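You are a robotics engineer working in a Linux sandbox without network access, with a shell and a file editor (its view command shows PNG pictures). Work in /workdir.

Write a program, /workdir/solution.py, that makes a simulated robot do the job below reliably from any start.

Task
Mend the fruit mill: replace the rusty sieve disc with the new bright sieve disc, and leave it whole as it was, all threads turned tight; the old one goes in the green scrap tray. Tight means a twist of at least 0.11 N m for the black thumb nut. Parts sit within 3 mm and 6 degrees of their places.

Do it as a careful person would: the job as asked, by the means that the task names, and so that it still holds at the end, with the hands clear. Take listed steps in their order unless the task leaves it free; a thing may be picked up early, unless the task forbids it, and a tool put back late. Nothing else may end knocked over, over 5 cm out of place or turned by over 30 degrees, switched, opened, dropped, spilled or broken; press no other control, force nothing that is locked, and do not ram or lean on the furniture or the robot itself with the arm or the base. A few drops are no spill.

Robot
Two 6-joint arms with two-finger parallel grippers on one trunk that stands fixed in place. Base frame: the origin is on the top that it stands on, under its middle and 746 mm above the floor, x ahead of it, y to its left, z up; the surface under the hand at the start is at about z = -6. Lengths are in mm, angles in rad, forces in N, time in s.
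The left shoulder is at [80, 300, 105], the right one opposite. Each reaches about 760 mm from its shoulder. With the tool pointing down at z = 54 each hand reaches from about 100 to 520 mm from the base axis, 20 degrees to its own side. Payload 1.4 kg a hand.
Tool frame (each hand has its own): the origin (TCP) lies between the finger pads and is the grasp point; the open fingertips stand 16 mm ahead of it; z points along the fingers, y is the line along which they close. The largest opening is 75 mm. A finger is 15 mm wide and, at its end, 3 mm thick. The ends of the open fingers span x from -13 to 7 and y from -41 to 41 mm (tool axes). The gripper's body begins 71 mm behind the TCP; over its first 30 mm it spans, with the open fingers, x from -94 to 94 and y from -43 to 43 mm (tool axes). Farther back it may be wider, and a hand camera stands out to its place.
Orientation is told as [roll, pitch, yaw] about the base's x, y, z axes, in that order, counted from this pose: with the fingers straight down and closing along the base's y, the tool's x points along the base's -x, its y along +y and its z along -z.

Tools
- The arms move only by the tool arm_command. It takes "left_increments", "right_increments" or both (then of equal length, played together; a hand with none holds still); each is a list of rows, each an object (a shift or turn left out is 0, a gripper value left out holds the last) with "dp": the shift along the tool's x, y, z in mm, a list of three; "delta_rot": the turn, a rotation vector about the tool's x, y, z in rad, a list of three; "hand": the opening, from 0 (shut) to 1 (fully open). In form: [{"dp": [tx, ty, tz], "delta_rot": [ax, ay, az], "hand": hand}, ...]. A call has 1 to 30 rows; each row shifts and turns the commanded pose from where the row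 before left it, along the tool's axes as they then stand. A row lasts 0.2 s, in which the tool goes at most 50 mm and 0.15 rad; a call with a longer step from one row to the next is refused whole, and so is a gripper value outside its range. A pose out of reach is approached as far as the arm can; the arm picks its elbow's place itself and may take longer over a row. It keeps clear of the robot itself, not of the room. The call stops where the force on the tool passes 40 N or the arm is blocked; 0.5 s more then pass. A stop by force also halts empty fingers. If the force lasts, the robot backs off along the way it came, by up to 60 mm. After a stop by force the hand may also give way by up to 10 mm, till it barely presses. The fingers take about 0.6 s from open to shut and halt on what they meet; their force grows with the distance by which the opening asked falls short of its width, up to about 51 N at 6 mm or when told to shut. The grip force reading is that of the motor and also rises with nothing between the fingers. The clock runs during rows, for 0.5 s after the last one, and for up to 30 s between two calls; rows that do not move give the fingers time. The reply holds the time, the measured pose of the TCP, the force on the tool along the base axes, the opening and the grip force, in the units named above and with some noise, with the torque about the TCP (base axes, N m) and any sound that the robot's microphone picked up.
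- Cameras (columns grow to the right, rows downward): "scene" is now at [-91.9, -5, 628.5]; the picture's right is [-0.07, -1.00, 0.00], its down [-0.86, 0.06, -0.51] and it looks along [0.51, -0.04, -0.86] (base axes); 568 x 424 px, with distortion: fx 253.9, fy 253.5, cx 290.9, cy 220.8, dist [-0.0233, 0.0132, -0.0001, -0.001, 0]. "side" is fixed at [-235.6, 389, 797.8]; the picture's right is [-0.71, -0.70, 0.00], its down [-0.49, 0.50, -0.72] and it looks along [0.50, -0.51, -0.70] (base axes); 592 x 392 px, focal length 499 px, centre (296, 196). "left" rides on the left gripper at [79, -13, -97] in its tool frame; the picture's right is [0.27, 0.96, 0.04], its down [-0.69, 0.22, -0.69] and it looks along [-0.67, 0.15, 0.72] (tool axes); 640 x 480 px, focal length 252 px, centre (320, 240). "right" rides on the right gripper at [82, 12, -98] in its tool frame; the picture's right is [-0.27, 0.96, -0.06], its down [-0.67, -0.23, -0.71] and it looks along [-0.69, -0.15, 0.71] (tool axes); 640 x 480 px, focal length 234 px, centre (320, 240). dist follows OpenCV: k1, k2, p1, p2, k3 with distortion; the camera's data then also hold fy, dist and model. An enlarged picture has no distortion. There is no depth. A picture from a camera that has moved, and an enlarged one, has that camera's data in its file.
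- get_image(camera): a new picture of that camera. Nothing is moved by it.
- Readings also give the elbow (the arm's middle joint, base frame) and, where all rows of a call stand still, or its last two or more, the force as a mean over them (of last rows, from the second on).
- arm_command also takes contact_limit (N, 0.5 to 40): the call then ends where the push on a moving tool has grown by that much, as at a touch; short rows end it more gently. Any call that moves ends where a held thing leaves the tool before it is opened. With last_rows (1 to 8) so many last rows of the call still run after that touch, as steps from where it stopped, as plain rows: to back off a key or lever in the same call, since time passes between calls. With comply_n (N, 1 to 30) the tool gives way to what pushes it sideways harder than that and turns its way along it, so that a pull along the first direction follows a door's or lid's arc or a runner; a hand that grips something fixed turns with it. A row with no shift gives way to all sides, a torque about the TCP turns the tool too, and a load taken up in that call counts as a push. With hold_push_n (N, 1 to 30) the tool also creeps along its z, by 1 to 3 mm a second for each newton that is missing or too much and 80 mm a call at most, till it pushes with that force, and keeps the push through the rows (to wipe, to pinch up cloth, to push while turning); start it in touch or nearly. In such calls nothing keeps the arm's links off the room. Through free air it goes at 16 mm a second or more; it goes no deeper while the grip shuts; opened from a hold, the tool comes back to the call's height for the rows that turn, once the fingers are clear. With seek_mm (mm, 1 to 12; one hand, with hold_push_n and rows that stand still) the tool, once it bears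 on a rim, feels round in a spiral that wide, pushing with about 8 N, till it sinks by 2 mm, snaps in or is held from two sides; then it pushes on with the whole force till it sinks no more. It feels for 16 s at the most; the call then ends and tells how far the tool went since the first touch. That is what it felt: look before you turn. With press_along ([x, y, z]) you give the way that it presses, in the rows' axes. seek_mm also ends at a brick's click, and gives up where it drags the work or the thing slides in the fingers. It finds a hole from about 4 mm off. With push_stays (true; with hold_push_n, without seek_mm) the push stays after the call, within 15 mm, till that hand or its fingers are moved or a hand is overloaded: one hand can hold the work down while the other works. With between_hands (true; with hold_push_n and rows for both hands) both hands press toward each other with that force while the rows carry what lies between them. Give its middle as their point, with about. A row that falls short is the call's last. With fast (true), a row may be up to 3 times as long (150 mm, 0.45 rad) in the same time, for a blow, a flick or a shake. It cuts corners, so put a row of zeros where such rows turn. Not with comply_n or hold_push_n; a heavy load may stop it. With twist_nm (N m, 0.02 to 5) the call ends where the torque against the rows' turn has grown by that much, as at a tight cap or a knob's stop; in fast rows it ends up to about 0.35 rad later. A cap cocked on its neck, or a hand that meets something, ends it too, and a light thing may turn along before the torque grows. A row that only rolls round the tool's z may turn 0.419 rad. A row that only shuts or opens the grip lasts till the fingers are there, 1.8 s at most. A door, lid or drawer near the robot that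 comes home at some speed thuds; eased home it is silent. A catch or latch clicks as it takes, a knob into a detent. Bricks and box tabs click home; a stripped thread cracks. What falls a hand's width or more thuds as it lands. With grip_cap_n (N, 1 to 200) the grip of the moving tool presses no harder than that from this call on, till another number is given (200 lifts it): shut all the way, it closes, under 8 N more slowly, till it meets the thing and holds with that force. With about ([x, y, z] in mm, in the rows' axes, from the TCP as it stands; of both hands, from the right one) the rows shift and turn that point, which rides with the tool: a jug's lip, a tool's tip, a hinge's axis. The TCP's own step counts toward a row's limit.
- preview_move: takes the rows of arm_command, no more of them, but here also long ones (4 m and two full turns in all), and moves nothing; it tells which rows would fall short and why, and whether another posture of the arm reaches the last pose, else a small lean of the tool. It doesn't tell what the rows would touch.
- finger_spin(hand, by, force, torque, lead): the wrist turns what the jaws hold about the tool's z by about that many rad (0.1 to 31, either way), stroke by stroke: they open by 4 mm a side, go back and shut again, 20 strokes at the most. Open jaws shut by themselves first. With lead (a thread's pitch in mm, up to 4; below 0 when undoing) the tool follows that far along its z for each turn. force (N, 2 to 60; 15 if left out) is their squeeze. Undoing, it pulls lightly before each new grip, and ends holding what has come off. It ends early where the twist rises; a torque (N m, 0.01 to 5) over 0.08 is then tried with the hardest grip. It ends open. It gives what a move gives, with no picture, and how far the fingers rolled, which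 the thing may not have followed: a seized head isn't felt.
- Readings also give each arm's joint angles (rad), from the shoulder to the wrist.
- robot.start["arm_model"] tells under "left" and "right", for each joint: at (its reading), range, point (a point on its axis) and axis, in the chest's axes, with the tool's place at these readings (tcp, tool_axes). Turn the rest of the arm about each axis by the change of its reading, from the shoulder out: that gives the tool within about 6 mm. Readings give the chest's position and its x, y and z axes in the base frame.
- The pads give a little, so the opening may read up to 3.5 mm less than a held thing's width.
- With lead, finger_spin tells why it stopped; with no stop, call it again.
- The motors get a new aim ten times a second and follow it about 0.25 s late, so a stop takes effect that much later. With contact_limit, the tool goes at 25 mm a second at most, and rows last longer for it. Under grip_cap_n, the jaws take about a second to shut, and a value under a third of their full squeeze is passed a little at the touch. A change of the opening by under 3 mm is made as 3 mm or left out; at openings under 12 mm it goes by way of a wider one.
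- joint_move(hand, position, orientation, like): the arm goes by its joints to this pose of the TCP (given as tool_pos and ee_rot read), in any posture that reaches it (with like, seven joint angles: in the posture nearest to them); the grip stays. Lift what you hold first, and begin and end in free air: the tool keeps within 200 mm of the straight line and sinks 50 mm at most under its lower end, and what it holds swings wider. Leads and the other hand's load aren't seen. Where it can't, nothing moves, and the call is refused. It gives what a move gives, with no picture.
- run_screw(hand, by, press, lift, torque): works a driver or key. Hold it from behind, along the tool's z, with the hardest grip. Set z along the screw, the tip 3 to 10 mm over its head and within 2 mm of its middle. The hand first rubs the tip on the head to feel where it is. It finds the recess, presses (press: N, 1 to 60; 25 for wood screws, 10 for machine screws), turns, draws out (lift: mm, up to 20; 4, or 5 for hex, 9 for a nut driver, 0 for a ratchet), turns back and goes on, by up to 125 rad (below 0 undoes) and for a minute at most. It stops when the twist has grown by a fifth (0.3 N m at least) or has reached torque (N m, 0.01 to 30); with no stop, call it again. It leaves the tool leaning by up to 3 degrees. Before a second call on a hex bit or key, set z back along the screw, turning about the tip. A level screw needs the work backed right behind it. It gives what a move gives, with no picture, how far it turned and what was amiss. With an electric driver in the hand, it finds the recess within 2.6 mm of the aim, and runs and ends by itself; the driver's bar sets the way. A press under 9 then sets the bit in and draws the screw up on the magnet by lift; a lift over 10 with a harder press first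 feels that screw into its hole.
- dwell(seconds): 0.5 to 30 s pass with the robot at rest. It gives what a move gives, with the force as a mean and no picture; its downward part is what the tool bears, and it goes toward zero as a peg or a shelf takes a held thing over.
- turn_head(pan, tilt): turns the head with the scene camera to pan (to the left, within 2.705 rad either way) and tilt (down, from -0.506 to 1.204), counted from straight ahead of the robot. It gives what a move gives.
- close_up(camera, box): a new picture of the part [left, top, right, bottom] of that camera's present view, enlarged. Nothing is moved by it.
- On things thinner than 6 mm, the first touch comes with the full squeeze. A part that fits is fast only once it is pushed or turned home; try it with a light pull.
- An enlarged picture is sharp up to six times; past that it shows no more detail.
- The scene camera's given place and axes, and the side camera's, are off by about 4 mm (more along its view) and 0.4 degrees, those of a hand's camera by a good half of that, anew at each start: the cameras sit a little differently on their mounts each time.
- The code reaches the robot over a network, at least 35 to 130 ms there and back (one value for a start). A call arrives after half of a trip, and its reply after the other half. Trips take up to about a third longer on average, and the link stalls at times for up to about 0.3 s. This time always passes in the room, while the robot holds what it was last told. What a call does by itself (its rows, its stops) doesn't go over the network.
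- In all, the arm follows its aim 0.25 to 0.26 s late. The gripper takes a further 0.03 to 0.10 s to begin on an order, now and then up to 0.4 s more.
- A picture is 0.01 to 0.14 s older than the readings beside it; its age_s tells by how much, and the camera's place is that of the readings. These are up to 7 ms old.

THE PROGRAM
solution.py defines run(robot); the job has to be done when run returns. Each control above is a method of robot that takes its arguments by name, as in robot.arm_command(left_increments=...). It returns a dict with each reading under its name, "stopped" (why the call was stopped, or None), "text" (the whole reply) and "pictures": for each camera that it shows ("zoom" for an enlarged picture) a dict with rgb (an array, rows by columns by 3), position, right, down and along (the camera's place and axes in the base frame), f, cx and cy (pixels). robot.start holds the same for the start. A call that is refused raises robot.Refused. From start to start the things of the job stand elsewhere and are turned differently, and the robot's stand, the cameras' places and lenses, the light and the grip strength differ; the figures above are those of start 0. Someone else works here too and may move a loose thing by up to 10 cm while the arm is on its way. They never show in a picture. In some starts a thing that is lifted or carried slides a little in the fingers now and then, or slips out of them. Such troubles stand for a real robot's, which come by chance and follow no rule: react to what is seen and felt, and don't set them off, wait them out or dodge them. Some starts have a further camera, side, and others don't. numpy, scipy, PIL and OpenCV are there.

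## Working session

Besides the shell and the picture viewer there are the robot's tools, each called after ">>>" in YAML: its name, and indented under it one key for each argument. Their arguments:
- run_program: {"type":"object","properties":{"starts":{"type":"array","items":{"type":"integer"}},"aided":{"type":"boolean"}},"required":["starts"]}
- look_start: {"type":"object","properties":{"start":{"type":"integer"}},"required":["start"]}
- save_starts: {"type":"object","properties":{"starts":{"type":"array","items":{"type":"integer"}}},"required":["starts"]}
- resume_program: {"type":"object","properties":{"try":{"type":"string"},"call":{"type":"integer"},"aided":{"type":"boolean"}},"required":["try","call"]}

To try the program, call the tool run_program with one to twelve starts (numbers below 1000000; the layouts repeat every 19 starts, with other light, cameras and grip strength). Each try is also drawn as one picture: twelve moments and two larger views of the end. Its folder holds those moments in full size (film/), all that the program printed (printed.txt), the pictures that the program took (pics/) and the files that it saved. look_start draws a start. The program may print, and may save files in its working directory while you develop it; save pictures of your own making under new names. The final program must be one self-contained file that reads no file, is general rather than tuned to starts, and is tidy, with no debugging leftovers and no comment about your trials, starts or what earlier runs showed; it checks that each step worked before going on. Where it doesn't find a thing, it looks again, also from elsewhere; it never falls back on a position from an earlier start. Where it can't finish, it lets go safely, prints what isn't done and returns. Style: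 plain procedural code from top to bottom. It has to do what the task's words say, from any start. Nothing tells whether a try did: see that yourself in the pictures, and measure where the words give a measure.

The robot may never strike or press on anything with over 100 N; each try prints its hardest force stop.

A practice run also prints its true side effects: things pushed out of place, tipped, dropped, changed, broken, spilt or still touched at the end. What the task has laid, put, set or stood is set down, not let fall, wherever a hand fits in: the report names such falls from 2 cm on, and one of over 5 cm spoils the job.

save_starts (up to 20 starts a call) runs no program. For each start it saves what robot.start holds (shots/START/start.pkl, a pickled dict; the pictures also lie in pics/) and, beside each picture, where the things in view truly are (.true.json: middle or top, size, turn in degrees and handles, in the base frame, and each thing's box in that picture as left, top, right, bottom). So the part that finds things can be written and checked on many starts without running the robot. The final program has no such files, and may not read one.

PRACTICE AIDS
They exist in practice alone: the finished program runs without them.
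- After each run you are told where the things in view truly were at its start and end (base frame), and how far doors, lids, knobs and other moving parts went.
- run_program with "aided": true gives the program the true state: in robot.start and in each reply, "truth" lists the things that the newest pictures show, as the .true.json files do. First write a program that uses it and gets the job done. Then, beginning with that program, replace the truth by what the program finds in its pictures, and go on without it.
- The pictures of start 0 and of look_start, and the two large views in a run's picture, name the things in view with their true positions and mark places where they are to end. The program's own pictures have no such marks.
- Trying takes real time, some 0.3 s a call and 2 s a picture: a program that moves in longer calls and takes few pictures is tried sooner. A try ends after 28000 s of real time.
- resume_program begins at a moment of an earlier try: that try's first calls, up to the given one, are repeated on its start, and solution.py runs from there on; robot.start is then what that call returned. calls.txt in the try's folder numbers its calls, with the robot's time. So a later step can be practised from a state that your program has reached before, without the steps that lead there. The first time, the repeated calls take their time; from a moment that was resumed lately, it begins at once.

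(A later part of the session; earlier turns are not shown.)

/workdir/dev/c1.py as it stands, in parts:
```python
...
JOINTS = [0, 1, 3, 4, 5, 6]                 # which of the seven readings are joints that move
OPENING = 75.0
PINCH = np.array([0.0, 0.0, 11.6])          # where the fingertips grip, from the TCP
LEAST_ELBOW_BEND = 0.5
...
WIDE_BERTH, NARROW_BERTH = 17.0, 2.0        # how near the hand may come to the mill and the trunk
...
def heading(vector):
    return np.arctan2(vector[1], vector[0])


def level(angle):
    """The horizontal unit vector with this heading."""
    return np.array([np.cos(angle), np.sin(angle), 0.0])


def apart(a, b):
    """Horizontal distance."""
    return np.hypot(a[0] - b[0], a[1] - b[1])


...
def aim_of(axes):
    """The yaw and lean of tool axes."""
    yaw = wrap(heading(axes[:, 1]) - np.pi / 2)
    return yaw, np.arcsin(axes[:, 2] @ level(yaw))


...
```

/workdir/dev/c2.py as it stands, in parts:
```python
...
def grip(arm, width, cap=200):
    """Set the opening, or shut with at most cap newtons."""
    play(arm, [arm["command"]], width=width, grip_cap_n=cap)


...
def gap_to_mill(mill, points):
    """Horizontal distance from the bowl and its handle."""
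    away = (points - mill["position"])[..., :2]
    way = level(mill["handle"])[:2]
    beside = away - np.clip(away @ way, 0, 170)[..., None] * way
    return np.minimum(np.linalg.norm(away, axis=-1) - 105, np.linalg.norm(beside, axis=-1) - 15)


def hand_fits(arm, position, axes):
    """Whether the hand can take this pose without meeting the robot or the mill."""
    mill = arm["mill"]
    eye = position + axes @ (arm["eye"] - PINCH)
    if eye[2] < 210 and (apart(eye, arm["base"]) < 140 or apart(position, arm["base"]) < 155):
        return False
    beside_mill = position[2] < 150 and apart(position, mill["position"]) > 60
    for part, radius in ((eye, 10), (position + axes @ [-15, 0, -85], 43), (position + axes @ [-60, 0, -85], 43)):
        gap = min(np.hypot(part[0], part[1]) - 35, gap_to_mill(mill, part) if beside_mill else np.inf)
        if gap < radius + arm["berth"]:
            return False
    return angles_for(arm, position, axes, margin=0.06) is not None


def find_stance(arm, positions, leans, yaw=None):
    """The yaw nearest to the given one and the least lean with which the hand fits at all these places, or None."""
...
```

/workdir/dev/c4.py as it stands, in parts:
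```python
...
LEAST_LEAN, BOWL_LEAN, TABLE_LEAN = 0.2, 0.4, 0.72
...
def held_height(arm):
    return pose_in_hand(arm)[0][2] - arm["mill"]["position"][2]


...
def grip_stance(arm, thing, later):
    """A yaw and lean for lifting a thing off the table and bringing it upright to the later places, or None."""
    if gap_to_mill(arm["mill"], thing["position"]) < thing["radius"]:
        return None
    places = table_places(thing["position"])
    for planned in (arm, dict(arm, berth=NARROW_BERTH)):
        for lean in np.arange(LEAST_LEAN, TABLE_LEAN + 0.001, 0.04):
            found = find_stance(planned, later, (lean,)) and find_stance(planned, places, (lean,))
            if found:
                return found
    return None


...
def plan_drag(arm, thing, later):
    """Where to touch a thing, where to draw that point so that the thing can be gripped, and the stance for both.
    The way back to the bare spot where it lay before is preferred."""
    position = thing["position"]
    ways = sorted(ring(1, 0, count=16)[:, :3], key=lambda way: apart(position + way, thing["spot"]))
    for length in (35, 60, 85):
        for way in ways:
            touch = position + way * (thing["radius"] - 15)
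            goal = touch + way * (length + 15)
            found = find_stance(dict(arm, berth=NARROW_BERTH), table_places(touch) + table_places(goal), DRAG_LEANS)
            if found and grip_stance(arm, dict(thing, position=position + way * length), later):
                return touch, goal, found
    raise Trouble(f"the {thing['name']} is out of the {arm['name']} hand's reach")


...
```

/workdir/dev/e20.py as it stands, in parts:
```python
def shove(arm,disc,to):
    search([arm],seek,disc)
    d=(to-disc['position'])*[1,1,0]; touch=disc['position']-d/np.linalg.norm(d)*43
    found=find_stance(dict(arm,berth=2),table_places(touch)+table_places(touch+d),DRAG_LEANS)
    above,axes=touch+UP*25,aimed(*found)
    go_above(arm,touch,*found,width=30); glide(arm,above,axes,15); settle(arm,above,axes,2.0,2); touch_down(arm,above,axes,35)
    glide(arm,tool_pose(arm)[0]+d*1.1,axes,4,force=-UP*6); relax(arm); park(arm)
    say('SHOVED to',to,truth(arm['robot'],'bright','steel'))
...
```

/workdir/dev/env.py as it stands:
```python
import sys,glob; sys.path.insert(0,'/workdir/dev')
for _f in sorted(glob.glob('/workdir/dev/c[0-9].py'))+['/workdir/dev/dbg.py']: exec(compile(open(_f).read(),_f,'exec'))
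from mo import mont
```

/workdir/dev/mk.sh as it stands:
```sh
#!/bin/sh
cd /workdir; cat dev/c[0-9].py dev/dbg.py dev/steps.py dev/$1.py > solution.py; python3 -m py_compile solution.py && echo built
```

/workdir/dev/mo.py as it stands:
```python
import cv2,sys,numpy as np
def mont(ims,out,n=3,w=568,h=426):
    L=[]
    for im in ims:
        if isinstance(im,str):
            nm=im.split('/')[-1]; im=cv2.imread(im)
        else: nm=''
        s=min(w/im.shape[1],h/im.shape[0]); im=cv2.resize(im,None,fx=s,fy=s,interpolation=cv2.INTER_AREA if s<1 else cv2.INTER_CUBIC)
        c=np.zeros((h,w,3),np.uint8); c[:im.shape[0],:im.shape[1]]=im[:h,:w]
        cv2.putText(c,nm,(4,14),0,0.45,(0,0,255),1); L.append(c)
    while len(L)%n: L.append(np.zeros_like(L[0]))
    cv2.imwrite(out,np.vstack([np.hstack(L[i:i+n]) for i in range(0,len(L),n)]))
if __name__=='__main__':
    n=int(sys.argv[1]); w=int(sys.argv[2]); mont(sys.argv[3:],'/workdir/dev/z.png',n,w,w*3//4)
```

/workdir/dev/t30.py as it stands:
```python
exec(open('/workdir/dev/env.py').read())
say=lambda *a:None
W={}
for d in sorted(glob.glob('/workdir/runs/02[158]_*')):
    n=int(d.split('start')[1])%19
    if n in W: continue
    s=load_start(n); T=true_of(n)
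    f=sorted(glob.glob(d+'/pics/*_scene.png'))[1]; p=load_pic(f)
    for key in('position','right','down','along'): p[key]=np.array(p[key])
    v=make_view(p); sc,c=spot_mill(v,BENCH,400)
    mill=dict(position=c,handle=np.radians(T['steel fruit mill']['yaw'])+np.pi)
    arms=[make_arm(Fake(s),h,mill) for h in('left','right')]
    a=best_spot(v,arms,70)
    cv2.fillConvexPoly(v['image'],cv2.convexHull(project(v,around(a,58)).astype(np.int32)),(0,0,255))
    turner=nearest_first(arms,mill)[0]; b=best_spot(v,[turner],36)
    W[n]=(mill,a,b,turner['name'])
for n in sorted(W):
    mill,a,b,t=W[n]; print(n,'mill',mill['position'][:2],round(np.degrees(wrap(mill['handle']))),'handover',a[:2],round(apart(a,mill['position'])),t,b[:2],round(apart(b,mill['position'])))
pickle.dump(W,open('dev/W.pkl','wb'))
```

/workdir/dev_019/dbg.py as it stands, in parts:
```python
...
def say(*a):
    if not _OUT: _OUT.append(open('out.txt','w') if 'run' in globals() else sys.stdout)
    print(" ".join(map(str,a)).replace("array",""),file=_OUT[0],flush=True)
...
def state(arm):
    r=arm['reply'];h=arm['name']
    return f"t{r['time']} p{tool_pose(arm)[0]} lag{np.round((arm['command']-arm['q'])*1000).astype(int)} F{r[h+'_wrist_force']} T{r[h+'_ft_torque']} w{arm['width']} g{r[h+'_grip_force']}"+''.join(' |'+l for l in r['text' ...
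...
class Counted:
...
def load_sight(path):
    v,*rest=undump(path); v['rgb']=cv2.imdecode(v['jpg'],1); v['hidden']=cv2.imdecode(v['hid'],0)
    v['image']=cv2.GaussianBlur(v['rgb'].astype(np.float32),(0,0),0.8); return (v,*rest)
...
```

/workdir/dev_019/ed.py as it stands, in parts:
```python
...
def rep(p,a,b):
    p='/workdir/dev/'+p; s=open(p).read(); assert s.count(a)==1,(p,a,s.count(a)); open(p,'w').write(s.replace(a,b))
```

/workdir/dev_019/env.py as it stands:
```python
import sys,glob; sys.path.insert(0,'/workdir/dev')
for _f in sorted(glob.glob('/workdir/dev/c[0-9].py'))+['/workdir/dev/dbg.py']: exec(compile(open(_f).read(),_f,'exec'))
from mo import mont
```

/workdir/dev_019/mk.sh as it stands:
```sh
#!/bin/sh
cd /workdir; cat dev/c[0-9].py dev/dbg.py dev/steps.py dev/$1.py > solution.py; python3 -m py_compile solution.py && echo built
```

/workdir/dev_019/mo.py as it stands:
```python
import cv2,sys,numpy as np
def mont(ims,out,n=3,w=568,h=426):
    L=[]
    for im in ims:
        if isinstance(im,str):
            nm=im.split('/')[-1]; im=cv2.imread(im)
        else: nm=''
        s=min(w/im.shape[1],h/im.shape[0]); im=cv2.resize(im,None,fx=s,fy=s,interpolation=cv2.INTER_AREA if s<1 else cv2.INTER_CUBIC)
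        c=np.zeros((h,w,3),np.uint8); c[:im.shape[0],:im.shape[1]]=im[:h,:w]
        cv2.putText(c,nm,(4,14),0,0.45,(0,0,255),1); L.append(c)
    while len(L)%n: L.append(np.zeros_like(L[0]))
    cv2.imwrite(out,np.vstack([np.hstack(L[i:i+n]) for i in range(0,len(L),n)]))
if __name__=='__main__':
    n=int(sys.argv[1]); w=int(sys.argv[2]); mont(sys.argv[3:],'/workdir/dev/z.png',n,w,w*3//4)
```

>>> run_program:
  starts: [10,8,14,4]
  aided: true

```text
start 10: the program crashed; ended at 345 s after 199 calls; force stops 0; side effects: none; picture: runs/039_start10/film.png
truly, at the start (base frame, mm): steel fruit mill middle [315.0, 32.0, 58.0], turned -106.0 degrees; bright sieve disc middle [342.0, 329.0, 13.0], turned -178.0 degrees; paddle crank middle [300.0, -21.0, 83.0], turned -106.0 degrees; black thumb nut middle [304.0, -8.0, 118.0], turned -132.0 degrees; rusty sieve disc middle [304.0, -8.0, 38.0], turned -106.0 degrees; scrap top [362.0, -238.0, -1.0], turned -88.0 degrees; sieve board middle [342.0, 308.0, -1.0], turned -88.0 degrees; green scrap tray middle [362.0, -238.0, 6.0], turned -88.0 degrees; fruit mill leaflet middle [615.0, -246.0, 127.0], turned -81.0 degrees
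truly, at the end (base frame, mm): steel fruit mill middle [315.0, 32.0, 58.0], turned -106.0 degrees; bright sieve disc middle [149.0, 51.0, 4.0], turned 125.0 degrees; paddle crank middle [300.0, -21.0, 83.0], turned -106.0 degrees; black thumb nut middle [304.0, -8.0, 118.0], turned -132.0 degrees; rusty sieve disc middle [304.0, -8.0, 38.0], turned -106.0 degrees; scrap top [362.0, -238.0, -1.0], turned -88.0 degrees; sieve board middle [342.0, 308.0, -1.0], turned -88.0 degrees; green scrap tray middle [362.0, -238.0, 6.0], turned -88.0 degrees
Trouble: the right arm was stopped: out of reach.
Trouble: the right arm was stopped: out of reach.
Trouble: the right arm was stopped: out of reach.
Trouble: the right arm was stopped: out of reach.
Trouble: the right arm was stopped: out of reach.
Trouble: the right arm was stopped: out of reach.
Traceback (most recent call last):
  File "solution.py", line 1790, in run
    attempt(fetch,worker,bright,post_places(mill,bright),BOWL_LEAN)
    ~~~~~~~^^^^^^^^^^^^^^^^^^^^^^^^^^^^^^^^^^^^^^^^^^^^^^^^^^^^^^^^
  File "solution.py", line 1439, in attempt
    raise Trouble("six tries have failed")
<run_path>.Trouble: six tries have failed

start 8: the program ran to its end; ended at 409 s after 203 calls; force stops 0; side effects: none; picture: runs/039_start8/film.png
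truly, at the start (base frame, mm): steel fruit mill middle [300.0, -32.0, 54.0], turned -59.0 degrees; bright sieve disc middle [287.0, 275.0, 9.0], turned -115.0 degrees; paddle crank middle [328.0, -79.0, 79.0], turned -59.0 degrees; black thumb nut middle [322.0, -68.0, 113.0], turned 65.0 degrees; rusty sieve disc middle [322.0, -68.0, 34.0], turned -59.0 degrees; scrap top [403.0, -275.0, -5.0], turned -89.0 degrees; green scrap tray middle [403.0, -275.0, 2.0], turned -89.0 degrees; sieve board middle [296.0, 274.0, -5.0], turned -32.0 degrees; fruit mill leaflet middle [649.0, -274.0, 123.0], turned -70.0 degrees
truly, at the end (base frame, mm): steel fruit mill middle [300.0, -32.0, 54.0], turned -59.0 degrees; bright sieve disc middle [155.0, 9.0, 0.0], turned 107.0 degrees; paddle crank middle [328.0, -79.0, 79.0], turned -59.0 degrees; black thumb nut middle [322.0, -68.0, 113.0], turned 65.0 degrees; rusty sieve disc middle [322.0, -68.0, 34.0], turned -59.0 degrees; scrap top [403.0, -275.0, -5.0], turned -89.0 degrees; sieve board middle [296.0, 274.0, -5.0], turned -32.0 degrees; green scrap tray middle [403.0, -275.0, 2.0], turned -89.0 degrees

start 14: the program crashed; ended at 250 s after 129 calls; force stops 0; side effects: fm sieve is still touched; picture: runs/039_start14/film.png
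truly, at the start (base frame, mm): steel fruit mill middle [201.0, 16.0, 60.0], turned -84.0 degrees; bright sieve disc middle [328.0, 350.0, 15.0], turned -166.0 degrees; paddle crank middle [206.0, -39.0, 86.0], turned -84.0 degrees; black thumb nut middle [205.0, -26.0, 118.0], turned -84.0 degrees; rusty sieve disc middle [205.0, -26.0, 40.0], turned -84.0 degrees; scrap top [291.0, -229.0, 1.0], turned -84.0 degrees; sieve board middle [333.0, 337.0, 2.0], turned -91.0 degrees; fruit mill leaflet middle [550.0, -252.0, 130.0], turned -88.0 degrees; green scrap tray middle [291.0, -229.0, 8.0], turned -84.0 degrees
truly, at the end (base frame, mm): steel fruit mill middle [201.0, 16.0, 60.0], turned -84.0 degrees; bright sieve disc middle [214.0, -486.0, 207.0], turned 16.0 degrees; paddle crank middle [206.0, -39.0, 86.0], turned -84.0 degrees; black thumb nut middle [205.0, -26.0, 118.0], turned -84.0 degrees; rusty sieve disc middle [205.0, -26.0, 40.0], turned -84.0 degrees; scrap top [291.0, -229.0, 1.0], turned -84.0 degrees; sieve board middle [333.0, 337.0, 2.0], turned -91.0 degrees; green scrap tray middle [291.0, -229.0, 8.0], turned -84.0 degrees; fruit mill leaflet middle [550.0, -252.0, 130.0], turned -88.0 degrees
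Trouble: the right hand cannot reach [420.  64.  12.].
Trouble: the right hand cannot reach [420.  64.  12.].
Trouble: the right hand cannot reach [420.  64.  12.].
Trouble: the right hand cannot reach [420.  64.  12.].
Trouble: the right hand cannot reach [420.  64.  12.].
Trouble: the right hand cannot reach [420.  64.  12.].
Traceback (most recent call last):
  File "solution.py", line 1792, in run
    attempt(move_to_spot,worker,bright,handover)
    ~~~~~~~^^^^^^^^^^^^^^^^^^^^^^^^^^^^^^^^^^^^^
  File "solution.py", line 1439, in attempt
    raise Trouble("six tries have failed")
<run_path>.Trouble: six tries have failed

start 4: the program ran to its end; ended at 429 s after 210 calls; force stops 0; side effects: none; picture: runs/039_start4/film.png
truly, at the start (base frame, mm): steel fruit mill middle [325.0, 57.0, 57.0], turned -117.0 degrees; bright sieve disc middle [357.0, 316.0, 12.0], turned 75.0 degrees; paddle crank middle [300.0, 8.0, 82.0], turned -117.0 degrees; black thumb nut middle [306.0, 19.0, 115.0], turned -117.0 degrees; rusty sieve disc middle [306.0, 19.0, 37.0], turned -117.0 degrees; scrap top [290.0, -263.0, -2.0], turned -119.0 degrees; sieve board middle [376.0, 320.0, -2.0], turned -127.0 degrees; fruit mill leaflet middle [535.0, -294.0, 127.0], turned -106.0 degrees; green scrap tray middle [290.0, -263.0, 5.0], turned -119.0 degrees
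truly, at the end (base frame, mm): steel fruit mill middle [325.0, 57.0, 57.0], turned -117.0 degrees; bright sieve disc middle [146.0, -100.0, 3.0], turned -108.0 degrees; paddle crank middle [300.0, 8.0, 82.0], turned -117.0 degrees; black thumb nut middle [306.0, 19.0, 115.0], turned -117.0 degrees; rusty sieve disc middle [306.0, 19.0, 37.0], turned -117.0 degrees; scrap top [290.0, -263.0, -2.0], turned -119.0 degrees; green scrap tray middle [290.0, -263.0, 5.0], turned -119.0 degrees; sieve board middle [376.0, 320.0, -2.0], turned -127.0 degrees; fruit mill leaflet middle [535.0, -294.0, 127.0], turned -106.0 degrees
```

```bash
cd /workdir && for n in 10 8 14 4; do echo "## $n"; grep -E "SHOVED|drag|FETCHED|STOP|shut|RETRY|held" runs/039_start$n/out.txt | sed "s/, ('steel.*//; s/  */ /g; s/\[('nut.*//" | cut -c1-250 | head -19; done
```

```text
## 10
 shut bright disc t79.4 p[353.24 328.29 19.5 ] lag[-3 -5 -1 0 0 0] F[1.5, 0.7, -0.2] T[-0.05, 0.01, -0.05] w21.0 g44.8
 held [1.55 0.08 8.04] 0.216 -0.01
SHOVED to [187.7 32.94 0. ] [('bright', [174.0, 31.0, 4.0], 128.0, 0)
drag [189.13 35.41 7.49] [158.72 65.81 7.49] [123.37 101.17 7.49] (1.3071348108054117, 0.1)
 dragged t196.8 p[132.46 91.93 14.7 ] lag[ 9 29 8 -41 -26 13] F[2.1, -0.6, 6.0] T[-0.1, -0.03, 0.03] w13.4 g0.0 [('bright', [149.0, 51.0, 4.0], 125.0, 0)
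STOP None ["right hand out of reach, approached as far as the arm can: row 5 (row 5: the arm would meet the robot's body; short by 3.0 mm and 0.0 rad)", "right joints allow a turn about the tool's z of: [0.0, -1.396]"] t220.3 p[162.08 56.13 24.64] la
RETRY the right arm was stopped: out of reach 
STOP None ["right hand out of reach, approached as far as the arm can: row 4 (row 4: the arm would meet the robot's body; short by 3.0 mm and 0.0 rad)", "right joints allow a turn about the tool's z of: [0.0, -1.396]"] t246.5 p[162.81 55.93 25.45] la
RETRY the right arm was stopped: out of reach 
STOP None ["right hand out of reach, approached as far as the arm can: row 1 (row 1: the arm would meet the robot's body; short by 3.0 mm and 0.017 rad)", "right joints allow a turn about the tool's z of: [0.0, -1.745]"] t265.3 p[162.36 58.71 39.24] 
RETRY the right arm was stopped: out of reach 
STOP None ["right hand out of reach, approached as far as the arm can: row 5 (row 5: the arm would meet the robot's body; short by 3.0 mm and 0.0 rad)", "right joints allow a turn about the tool's z of: [0.0, -1.396]"] t291.1 p[162.58 55.67 23.67] la
RETRY the right arm was stopped: out of reach 
STOP None ["right hand out of reach, approached as far as the arm can: row 5 (row 5: the arm would meet the robot's body; short by 5.0 mm and 0.0 rad)", "right joints allow a turn about the tool's z of: [0.0, -1.396]"] t317.3 p[162.32 58.35 25.65] la
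RETRY the right arm was stopped: out of reach 
STOP None ["right hand out of reach, approached as far as the arm can: row 6 (row 6: the arm would meet the robot's body; short by 3.0 mm and 0.0 rad)", "right joints allow a turn about the tool's z of: [0.0, -1.396]"] t343.8 p[162.47 54.95 23.56] la
RETRY the right arm was stopped: out of reach 
## 8
 shut bright disc t79.3 p[286.24 267.95 18.38] lag[ 3 -2 2 -6 -1 2] F[-1.6, 0.6, 1.1] T[0.06, -0.01, -0.01] w21.1 g47.8
 held [1.58 0.16 8.53] 0.222 -0.011
SHOVED to [188.69 -45.1 0. ] [('bright', [177.0, -21.0, 0.0], 144.0, 0)
drag [178.35 -23.97 5.67] [147.94 6.44 5.67] [112.58 41.79 5.67] (1.2911154311271211, 0.1)
 dragged t190.9 p[119.44 29.9 12.84] lag[ 9 23 11 -52 -27 16] F[2.8, -2.6, 6.3] T[-0.11, 0.03, 0.04] w13.6 g0.0 [('bright', [151.0, -2.0, 0.0], 143.0, 0)
 shut bright disc t214.8 p[151.62 -2.9 14.75] lag[-2 -6 0 -1 -4 -2] F[0.9, 2.5, -0.1] T[-0.06, -0.02, 0.01] w19.8 g46.1
FETCHED [('bright', [199.0, -475.0, 199.0], 18.0, 6)
 held [ 4.33 -0.02 17.24] 0.206 0.001
SHOVED to [215.81 26.74 0. ] [('bright', [206.0, 23.0, 0.0], 142.0, 0)
drag [207.35 19.99 5.72] [167.63 3.54 5.72] [121.43 -15.6 5.72] (1.4298677031702955, 0.1)
 dragged t332.1 p[130.39 -6.58 12.13] lag[ 9 21 12 26 -26 13] F[1.9, -0.3, 3.9] T[0.02, 0.01, 0.01] w13.6 g0.1 [('bright', [172.0, 11.0, 0.0], 142.0, 0)
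 shut bright disc t359.4 p[173.77 9.78 14.4 ] lag[ 1 -8 -1 3 -3 0] F[-0.7, 3.1, -0.1] T[-0.03, 0.0, -0.01] w20.8 g57.2
FETCHED [('bright', [201.0, -471.0, 200.0], -16.0, 6)
 held [ 2.94 -0.01 7.35] 0.195 -0.001
## 14
 shut bright disc t80.8 p[319.33 355.35 20. ] lag[ 1 -5 1 -4 2 2] F[0.5, 0.1, -0.4] T[0.01, 0.0, 0.01] w21.1 g40.1
 held [1.89 0.11 8.56] 0.223 -0.012
SHOVED to [311.72 59.55 0. ] [('bright', [337.0, 57.0, 6.0], 149.0, 0)
drag [331.97 64.05 4.29] [374.97 64.05 4.29] [424.97 64.05 4.29] (1.2572320236709797, 0.3400000000000001)
 dragged t203.4 p[412.07 64.37 12.15] lag[ -8 41 12 -12 28 -12] F[-6.7, -4.6, 4.0] T[0.01, -0.1, -0.02] w13.4 g0.2 [('bright', [365.0, 59.0, 6.0], 149.0, 0)
 shut bright disc t232.1 p[359.01 65.27 12.66] lag[ -3 -3 -10 5 0 -3] F[1.4, 2.2, 0.5] T[-0.09, 0.07, 0.02] w19.8 g48.9
FETCHED [('bright', [214.0, -486.0, 208.0], 16.0, 6)
RETRY the right hand cannot reach [420. 64. 12.] 
RETRY the right hand cannot reach [420. 64. 12.] 
RETRY the right hand cannot reach [420. 64. 12.] 
RETRY the right hand cannot reach [420. 64. 12.] 
RETRY the right hand cannot reach [420. 64. 12.] 
RETRY the right hand cannot reach [420. 64. 12.] 
## 4
 shut bright disc t78.9 p[350.51 313.06 19.57] lag[-1 -4 -2 -1 -1 -1] F[0.9, 0.4, -0.4] T[-0.05, 0.0, 0.01] w19.7 g55.0
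 held [1.46 0.07 8.61] 0.218 -0.009
SHOVED to [214.45 -84.07 0. ] [('bright', [214.0, -86.0, 3.0], -11.0, 0)
drag [210.84 -86.34 2.48] [167.84 -86.34 2.48] [117.84 -86.34 2.48] (2.103722656111433, 0.1)
 dragged t199.0 p[126.82 -83.67 10.4 ] lag[ 5 10 16 1 -43 15] F[1.5, 1.2, 5.5] T[0.02, 0.02, 0.04] w14.2 g0.1 [('bright', [178.0, -90.0, 3.0], -17.0, 0)
 shut bright disc t229.1 p[174.03 -85.85 12.41] lag[-2 -4 0 0 -1 -2] F[-1.0, -0.6, 0.0] T[0.04, -0.01, 0.0] w20.6 g55.4
FETCHED [('bright', [207.0, -474.0, 195.0], 163.0, 5)
 held [1.78 0.03 8.19] 0.193 -0.009
SHOVED to [164.43 -25.81 0. ] [('bright', [161.0, -48.0, 3.0], -39.0, 0)
drag [159.01 -48.55 2.22] [142.56 -88.27 2.22] [ 123.42 -134.47 2.22] (0.3995012904774602, 0.18000000000000002)
 dragged t354.6 p[ 128.39 -124.93 9.25] lag[ -6 4 17 33 1 -13] F[-1.3, -0.8, 2.6] T[0.03, 0.02, -0.03] w13.6 g0.6 [('bright', [149.0, -78.0, 3.0], -39.0, 0)
 shut bright disc t380.7 p[144.98 -73.18 14.08] lag[ 1 -2 1 -4 -1 -2] F[0.6, 1.3, 0.5] T[0.0, 0.0, -0.02] w20.9 g55.3
FETCHED [('bright', [209.0, -476.0, 195.0], 168.0, 5)
 held [1.93 0.05 9.06] 0.202 -0.008
```

```bash
cd /workdir && grep -h "would meet" runs/0[0-3]*/out.txt 2>/dev/null | wc -l; grep -l "would meet" runs/*/out.txt; grep STOP runs/039_start10/out.txt | head -2 | cut -c200-; cat > dev/t33.py <<'E'
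exec(open('/workdir/dev/env.py').read())
for f in sorted(glob.glob('runs/039_start10/s0*_bright.pkl'))[-8:]:
    v,thing,span,seen,(p,A),w,mill=load_sight(f)
    print(f[-16:],p,np.round(aim_of(A),2),'eye',v['position'],v['q'],mill['position'])
E
python3 dev/t33.py; grep calibrated runs/039_start10/out.txt; tail -4 runs/039_start10/calls.txt | cut -c1-300; ls runs/039_start10/film
```

```text
44
runs/012_start0/out.txt
runs/012_start6/out.txt
runs/012_start7/out.txt
runs/012_start9/out.txt
runs/013_start1/out.txt
runs/039_start10/out.txt
of: [0.0, -1.396]"] t220.3 p[162.08  56.13  24.64] lag[  2 -15 -39  47   9  10] F[-0.8, 0.4, 3.6] T[-0.09, 0.01, 0.05] w46.0 g0.0
of: [0.0, -1.396]"] t246.5 p[162.81  55.93  25.45] lag[  1 -12 -38  46   7   9] F[-0.2, -0.3, 2.3] T[-0.13, 0.01, 0.1] w46.0 g0.1
s0159_bright.pkl [165.07  55.31  72.18] [0.89 0.63] eye [ 72.44 -36.87 110.54] [ 1.43 -0.03  2.12  0.46  1.85  0.5 ] [318.  -6.   0.]
s0163_bright.pkl [164.91  58.52  39.46] [0.89 0.66] eye [ 72.31 -35.1   74.23] [1.43 0.   2.24 0.27 1.85 0.49] [318.  -6.   0.]
s0172_bright.pkl [141.32 -18.58 191.25] [1.29 0.16] eye [ 100.19 -109.05  284.36] [1.35 0.08 1.43 1.43 1.56 0.1 ] [318.  -6.   0.]
s0176_bright.pkl [164.96  56.93  72.18] [0.89 0.64] eye [ 72.46 -35.46 110.33] [ 1.43 -0.03  2.11  0.45  1.85  0.49] [318.  -6.   0.]
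s0180_bright.pkl [163.82  57.57  36.8 ] [0.89 0.66] eye [ 70.92 -35.61  71.93] [1.43 0.   2.24 0.26 1.86 0.5 ] [318.  -6.   0.]
s0189_bright.pkl [139.93 -18.35 192.06] [1.29 0.17] eye [  98.73 -109.04  284.94] [1.35 0.07 1.43 1.43 1.56 0.11] [318.  -6.   0.]
s0193_bright.pkl [164.2   55.31  71.48] [0.89 0.63] eye [ 71.67 -36.96 109.84] [ 1.43 -0.03  2.12  0.45  1.85  0.5 ] [318.  -6.   0.]
s0197_bright.pkl [164.05  56.98  37.89] [0.89 0.66] eye [ 71.51 -36.51  73.15] [1.43 0.   2.24 0.27 1.85 0.5 ] [318.  -6.   0.]
calibrated [-0.06 -0.1  -0.04 -1.58 -0.34 -0.51] [ 5.09 -0.36  0.49] 0.43 1.08
calibrated [-0.08 -0.03  0.01  2.11  1.65 -2.55] [18.66 10.24 -2.46] 0.46 1.56
196 341.8 s arm_command
197 341.9 s close_up
198 343.8 s arm_command
199 344.6 s joint_move
00_0s.png
01_22s.png
02_43s.png
03_61s.png
04_78s.png
05_104s.png
06_127s.png
07_165s.png
08_197s.png
09_246s.png
10_292s.png
11_345s.png
```

View /workdir/runs/039_start10/film.png

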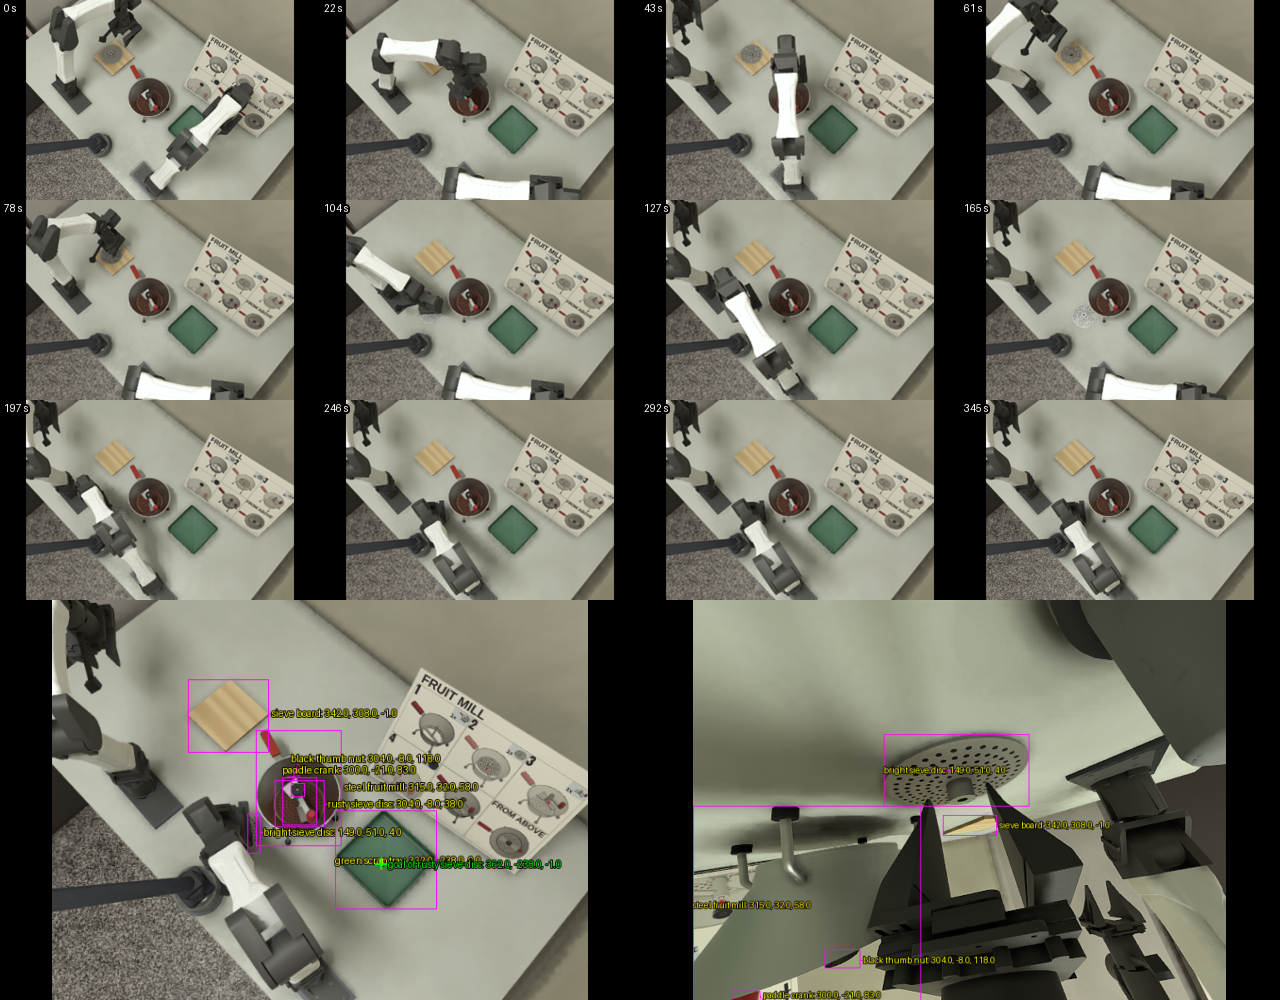

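```bash
cd /workdir && cat > /tmp/p.py <<'E'
exec(open('/workdir/dev/ed.py').read())
rep('c2.py','''        gap = min(np.hypot(part[0], part[1]) - 35, gap_to_mill(mill, part) if beside_mill else np.inf)
        if gap < radius + arm["berth"]:
''','''        gap_to_trunk = apart(part, arm["origin"]) - (TRUNK_FOOT if part[2] < 80 else TRUNK)
        if min(gap_to_trunk, gap_to_mill(mill, part) if beside_mill else np.inf) < radius + arm["berth"]:
''')
rep('c1.py','''OPENING = 75.0
''','''TRUNK, TRUNK_FOOT = 35.0, 65.0              # the radii to keep out of
OPENING = 75.0
''')
rep('c4.py','''    for planned in (arm, dict(arm, berth=NARROW_BERTH)):
        for lean in np.arange(LEAST_LEAN, TABLE_LEAN + 0.001, 0.04):
            found = find_stance(planned, later, (lean,)) and find_stance(planned, places, (lean,))
            if found:
                return found
    return None
''','''    for least, most in ((LEAST_LEAN, BOWL_LEAN), (BOWL_LEAN, TABLE_LEAN)):
        for planned in (arm, dict(arm, berth=NARROW_BERTH)):
            for lean in np.arange(least, most + 0.001, 0.04):
                found = find_stance(arm, later, (lean,)) and find_stance(planned, places, (lean,))
                if found:
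                    return found
    return None
''')
rep('c4.py','for length in (35, 60, 85):','for length in (45, 70, 95):')
E
python3 /tmp/p.py; cp dev/W.pkl /tmp/W0.pkl; python3 dev/t30.py;  time timeout 570 python3 dev/t31.py
```

```text
0 mill [ 352. -144.] 129 handover [148.   0.] 250 right [ 284. -416.] 280
1 mill [242.   4.] 64 handover [468.  16.] 226 left [460. 256.] 333
2 mill [272. -42.] 106 handover [132.  88.] 191 right [ 380. -240.] 226
3 mill [260.  38.] 22 handover [ 124. -104.] 197 left [332. 456.] 424
4 mill [306.  26.] 63 handover [140. -88.] 201 left [132.  40.] 175
5 mill [308. -28.] 85 handover [140.  88.] 204 right [124. -32.] 184
6 mill [314.  44.] 146 handover [140. -72.] 209 left [372. 304.] 266
7 mill [254. -42.] 132 handover [444.  48.] 210 right [ 348. -416.] 386
8 mill [316. -64.] 121 handover [148.  16.] 186 right [ 348. -424.] 361
9 mill [242.  50.] 110 handover [124. -96.] 188 left [372. 280.] 264
10 mill [304.  -4.] 74 handover [140.  96.] 192 right [ 356. -400.] 399
11 mill [182. -26.] 87 handover [388.   0.] 208 right [ 348. -192.] 235
12 mill [238. -30.] 90 handover [108. 104.] 187 right [ 388. -400.] 399
13 mill [262. -32.] 99 handover [132.  96.] 182 right [ 332. -448.] 422
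14 mill [214. -16.] 96 handover [412.  56.] 211 right [ 356. -392.] 402
15 mill [360. -54.] 122 handover [172.   0.] 196 right [132. 120.] 287
16 mill [328. -32.] 91 handover [148.  80.] 212 right [132. -48.] 197
17 mill [284.  46.] 66 handover [132. -88.] 203 left [332. 408.] 365
18 mill [308. -36.] 67 handover [132.  80.] 211 right [124. -48.] 184
0 7 3 [] | 13 0 [] |
1 10 2 [] | 14 0 [] |
2 5 4 [(215, 122, 174)] | 8 0 [(346, -157, 136)] |
3 3 5 [] | 13 0 [] |
4 7 4 [] | 11 0 [(192, 40, 115), (215, 74, 103), (174, -2, 135), (215, 6, 93)] |
5 9 3 [] | 12 0 [(184, -32, 124), (207, 2, 105), (207, -66, 108)] |
6 6 4 [] | 14 0 [] |
7 9 3 [] | 14 0 [] |
8 6 6 [] | 13 0 [] |
9 6 4 [] | 15 0 [] |
10 9 4 [] | 14 0 [] |
11 13 2 [] | 12 0 [] |
12 7 4 [] | 11 0 [] |
13 6 4 [] | 13 0 [] |
14 10 3 [] | 14 0 [] |
15 7 6 [] | 16 0 [] |
16 12 2 [] | 12 0 [(192, -48, 137), (215, -14, 114), (215, -82, 124)] |
17 8 4 [] | 12 0 [] |
18 9 2 [] | 12 0 [(184, -48, 125), (207, -14, 103), (207, -82, 111)] |
[149  69   1 243   0  14]
real	0m27.405s
user	0m50.902s
sys	0m0.137s
```

```bash
cd /workdir && sed -n 1,8p dev/e20.py > dev/e21.py && cat >> dev/e21.py <<'E'
_run=run; _glide=glide; _put=put_disc_in; DONE=set()
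import inspect
def glide(arm,*a,**k):
    _glide(arm,*a,**k)
    t=arm['holds']
    if inspect.stack()[1].function=='draw_off' and t['name']!='nut' and t['name'] not in DONE and held_height(arm)>t['seat']+14:
        DONE.add(t['name']); say('INJECT slip',t['name'],held_height(arm)-t['seat'])
        grip(arm,34); grip(arm,t['width']-7); say(state(arm))
def put_disc_in(arm,disc):
    if 'shove' not in DONE:
        DONE.add('shove'); mill=arm['mill']; b=heading(disc['position']-mill['position'])
        shove(arm,disc,mill['position']+level(b+0.25)*130)
    return _put(arm,disc)
def run(robot):
    robot=Counted(robot); _run(robot); say('== end',robot.n,robot.last['time'])
E
dev/mk.sh e21
```

```text
built
```

>>> run_program:
  starts: [10,13,3,7]
  aided: true

```text
start 10: the program ran to its end; ended at 1329 s after 622 calls; force stops 0; side effects: none; picture: runs/040_start10/film.png
truly, at the start (base frame, mm): steel fruit mill middle [315.0, 32.0, 58.0], turned -106.0 degrees; bright sieve disc middle [342.0, 329.0, 13.0], turned -178.0 degrees; paddle crank middle [300.0, -21.0, 83.0], turned -106.0 degrees; black thumb nut middle [304.0, -8.0, 118.0], turned -132.0 degrees; rusty sieve disc middle [304.0, -8.0, 38.0], turned -106.0 degrees; scrap top [362.0, -238.0, -1.0], turned -88.0 degrees; sieve board middle [342.0, 308.0, -1.0], turned -88.0 degrees; green scrap tray middle [362.0, -238.0, 6.0], turned -88.0 degrees; fruit mill leaflet middle [615.0, -246.0, 127.0], turned -81.0 degrees
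truly, at the end (base frame, mm): steel fruit mill middle [315.0, 30.0, 58.0], turned -106.0 degrees; bright sieve disc middle [304.0, -10.0, 38.0], turned 102.0 degrees; paddle crank middle [300.0, -23.0, 83.0], turned -107.0 degrees; black thumb nut middle [304.0, -10.0, 116.0], turned -33.0 degrees; rusty sieve disc middle [363.0, -243.0, 8.0], turned -144.0 degrees; scrap top [362.0, -238.0, -1.0], turned -88.0 degrees; sieve board middle [342.0, 308.0, -1.0], turned -88.0 degrees; green scrap tray middle [362.0, -238.0, 6.0], turned -88.0 degrees
Trouble: the rusty disc has slipped out.
Trouble: the crank does not go onto the post.
The mill is mended; its nut was turned tight with about 0.26 N m.

start 13: the program crashed; ended at 539 s after 268 calls; force stops 0; side effects: fm crank is still touched; picture: runs/040_start13/film.png
truly, at the start (base frame, mm): steel fruit mill middle [247.0, 15.0, 61.0], turned -81.0 degrees; bright sieve disc middle [378.0, 317.0, 16.0], turned -32.0 degrees; paddle crank middle [256.0, -40.0, 86.0], turned -81.0 degrees; black thumb nut middle [254.0, -27.0, 121.0], turned -122.0 degrees; rusty sieve disc middle [254.0, -27.0, 41.0], turned -81.0 degrees; scrap top [307.0, -290.0, 2.0], turned -80.0 degrees; sieve board middle [368.0, 331.0, 2.0], turned -93.0 degrees; green scrap tray middle [307.0, -290.0, 9.0], turned -80.0 degrees; fruit mill leaflet middle [583.0, -245.0, 130.0], turned -93.0 degrees
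truly, at the end (base frame, mm): steel fruit mill middle [247.0, 13.0, 61.0], turned -81.0 degrees; bright sieve disc middle [475.0, 72.0, 7.0], turned -54.0 degrees; paddle crank middle [201.0, 482.0, 188.0], turned 49.0 degrees; black thumb nut middle [371.0, -446.0, 5.0], turned 169.0 degrees; rusty sieve disc middle [305.0, -294.0, 11.0], turned -143.0 degrees; scrap top [307.0, -290.0, 2.0], turned -80.0 degrees; sieve board middle [368.0, 331.0, 2.0], turned -93.0 degrees; green scrap tray middle [307.0, -290.0, 9.0], turned -80.0 degrees; fruit mill leaflet middle [583.0, -245.0, 130.0], turned -93.0 degrees
Trouble: the rusty disc has slipped out.
Traceback (most recent call last):
  File "solution.py", line 1794, in run
    robot=Counted(robot); _run(robot); say('== end',robot.n,robot.last['time'])
                          ~~~~^^^^^^^
  File "solution.py", line 1656, in run
    mend(arms, mill, undone)
    ~~~~^^^^^^^^^^^^^^^^^^^^
  File "solution.py", line 1643, in mend
    attempt(put_disc_in, worker, bright)
    ~~~~~~~^^^^^^^^^^^^^^^^^^^^^^^^^^^^^
  File "solution.py", line 1435, in attempt
    result = step(arm, *arguments)
  File "solution.py", line 1791, in put_disc_in
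    shove(arm,disc,mill['position']+level(b+0.25)*130)
    ~~~~~^^^^^^^^^^^^^^^^^^^^^^^^^^^^^^^^^^^^^^^^^^^^^
  File "solution.py", line 1776, in shove
    above,axes=touch+UP*25,aimed(*found)
                           ~~~~~^^^^^^^^
TypeError: <run_path>.aimed() argument after * must be an iterable, not NoneType

start 3: the program ran to its end; ended at 1275 s after 632 calls; force stops 0; side effects: none; picture: runs/040_start3/film.png
truly, at the start (base frame, mm): steel fruit mill middle [299.0, 53.0, 60.0], turned -158.0 degrees; bright sieve disc middle [367.0, 302.0, 15.0], turned -173.0 degrees; paddle crank middle [248.0, 33.0, 86.0], turned -158.0 degrees; black thumb nut middle [260.0, 38.0, 118.0], turned -158.0 degrees; rusty sieve disc middle [260.0, 38.0, 40.0], turned -158.0 degrees; scrap top [271.0, -271.0, 1.0], turned -81.0 degrees; sieve board middle [355.0, 304.0, 2.0], turned -106.0 degrees; fruit mill leaflet middle [574.0, -294.0, 130.0], turned -93.0 degrees; green scrap tray middle [271.0, -271.0, 8.0], turned -81.0 degrees
truly, at the end (base frame, mm): steel fruit mill middle [299.0, 53.0, 60.0], turned -158.0 degrees; bright sieve disc middle [261.0, 37.0, 40.0], turned 48.0 degrees; paddle crank middle [104.0, -95.0, 13.0], turned -94.0 degrees; black thumb nut middle [499.0, 259.0, 4.0], turned -137.0 degrees; rusty sieve disc middle [268.0, -280.0, 10.0], turned 105.0 degrees; scrap top [271.0, -271.0, 1.0], turned -81.0 degrees; green scrap tray middle [271.0, -271.0, 8.0], turned -81.0 degrees; sieve board middle [355.0, 304.0, 2.0], turned -106.0 degrees; fruit mill leaflet middle [574.0, -294.0, 130.0], turned -93.0 degrees
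Trouble: the rusty disc has slipped out.
Trouble: the left hand cannot reach [249.  36. 118.].
Trouble: the left hand cannot reach [249.  36. 119.].
Trouble: the left hand cannot reach [249.  36. 118.].
Trouble: the left hand cannot reach [249.  35. 118.].
Trouble: the crank does not go onto the post.
Trouble: the left hand cannot reach [248.  35. 118.].
Giving up: six tries have failed. Not done: crank back on, nut back on and tight.

start 7: the program ran to its end; ended at 1759 s after 935 calls; force stops 0; side effects: none; picture: runs/040_start7/film.png
truly, at the start (base frame, mm): steel fruit mill middle [230.0, -7.0, 57.0], turned -48.0 degrees; bright sieve disc middle [239.0, 298.0, 12.0], turned 42.0 degrees; paddle crank middle [267.0, -48.0, 83.0], turned -48.0 degrees; black thumb nut middle [258.0, -38.0, 115.0], turned -48.0 degrees; rusty sieve disc middle [258.0, -38.0, 37.0], turned -48.0 degrees; scrap top [339.0, -247.0, -2.0], turned -78.0 degrees; green scrap tray middle [339.0, -247.0, 5.0], turned -78.0 degrees; sieve board middle [237.0, 317.0, -1.0], turned -97.0 degrees; fruit mill leaflet middle [602.0, -243.0, 127.0], turned -89.0 degrees
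truly, at the end (base frame, mm): steel fruit mill middle [230.0, -7.0, 57.0], turned -48.0 degrees; bright sieve disc middle [259.0, -39.0, 37.0], turned -103.0 degrees; paddle crank middle [286.0, 106.0, 9.0], turned -34.0 degrees; black thumb nut middle [373.0, -410.0, 1.0], turned -146.0 degrees; rusty sieve disc middle [344.0, -251.0, 7.0], turned -98.0 degrees; scrap top [339.0, -247.0, -2.0], turned -78.0 degrees; sieve board middle [237.0, 317.0, -1.0], turned -97.0 degrees; green scrap tray middle [339.0, -247.0, 5.0], turned -78.0 degrees
 the hand; going by how it was gripped.
The crank is not to be seen in the hand; going by how it was gripped.
The crank is not to be seen in the hand; going by how it was gripped.
The crank is not to be seen in the hand; going by how it was gripped.
The crank is not to be seen in the hand; going by how it was gripped.
The crank is not to be seen in the hand; going by how it was gripped.
The crank is not to be seen in the hand; going by how it was gripped.
The crank is not to be seen in the hand; going by how it was gripped.
The crank is not to be seen in the hand; going by how it was gripped.
The crank is not to be seen in the hand; going by how it was gripped.
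Trouble: the crank does not go onto the post.
The crank is not to be seen in the hand; going by how it was gripped.
The crank is not to be seen in the hand; going by how it was gripped.
The crank is not to be seen in the hand; going by how it was gripped.
The crank is not to be seen in the hand; going by how it was gripped.
The crank is not to be seen in the hand; going by how it was gripped.
The crank is not to be seen in the hand; going by how it was gripped.
The crank is not to be seen in the hand; going by how it was gripped.
The crank is not to be seen in the hand; going by how it was gripped.
The crank is not to be seen in the hand; going by how it was gripped.
The crank is not to be seen in the hand; going by how it was gripped.
The crank is not to be seen in the hand; going by how it was gripped.
Trouble: the crank does not go onto the post.
The crank is not to be seen in the hand; going by how it was gripped.
The crank is not to be seen in the hand; going by how it was gripped.
The crank is not to be seen in the hand; going by how it was gripped.
The crank is not to be seen in the hand; going by how it was gripped.
The crank is not to be seen in the hand; going by how it was gripped.
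The crank is not to be seen in the hand; going by how it was gripped.
The crank is not to be seen in the hand; going by how it was gripped.
The crank is not to be seen in the hand; going by how it was gripped.
The crank is not to be seen in the hand; going by how it was gripped.
The crank is not to be seen in the hand; going by how it was gripped.
The crank is not to be seen in the hand; going by how it was gripped.
Trouble: the crank does not go onto the post.
Giving up: six tries have failed. Not done: crank back on, nut back on and tight.
The crank is not to be seen in the hand; going by how it was gripped.
```

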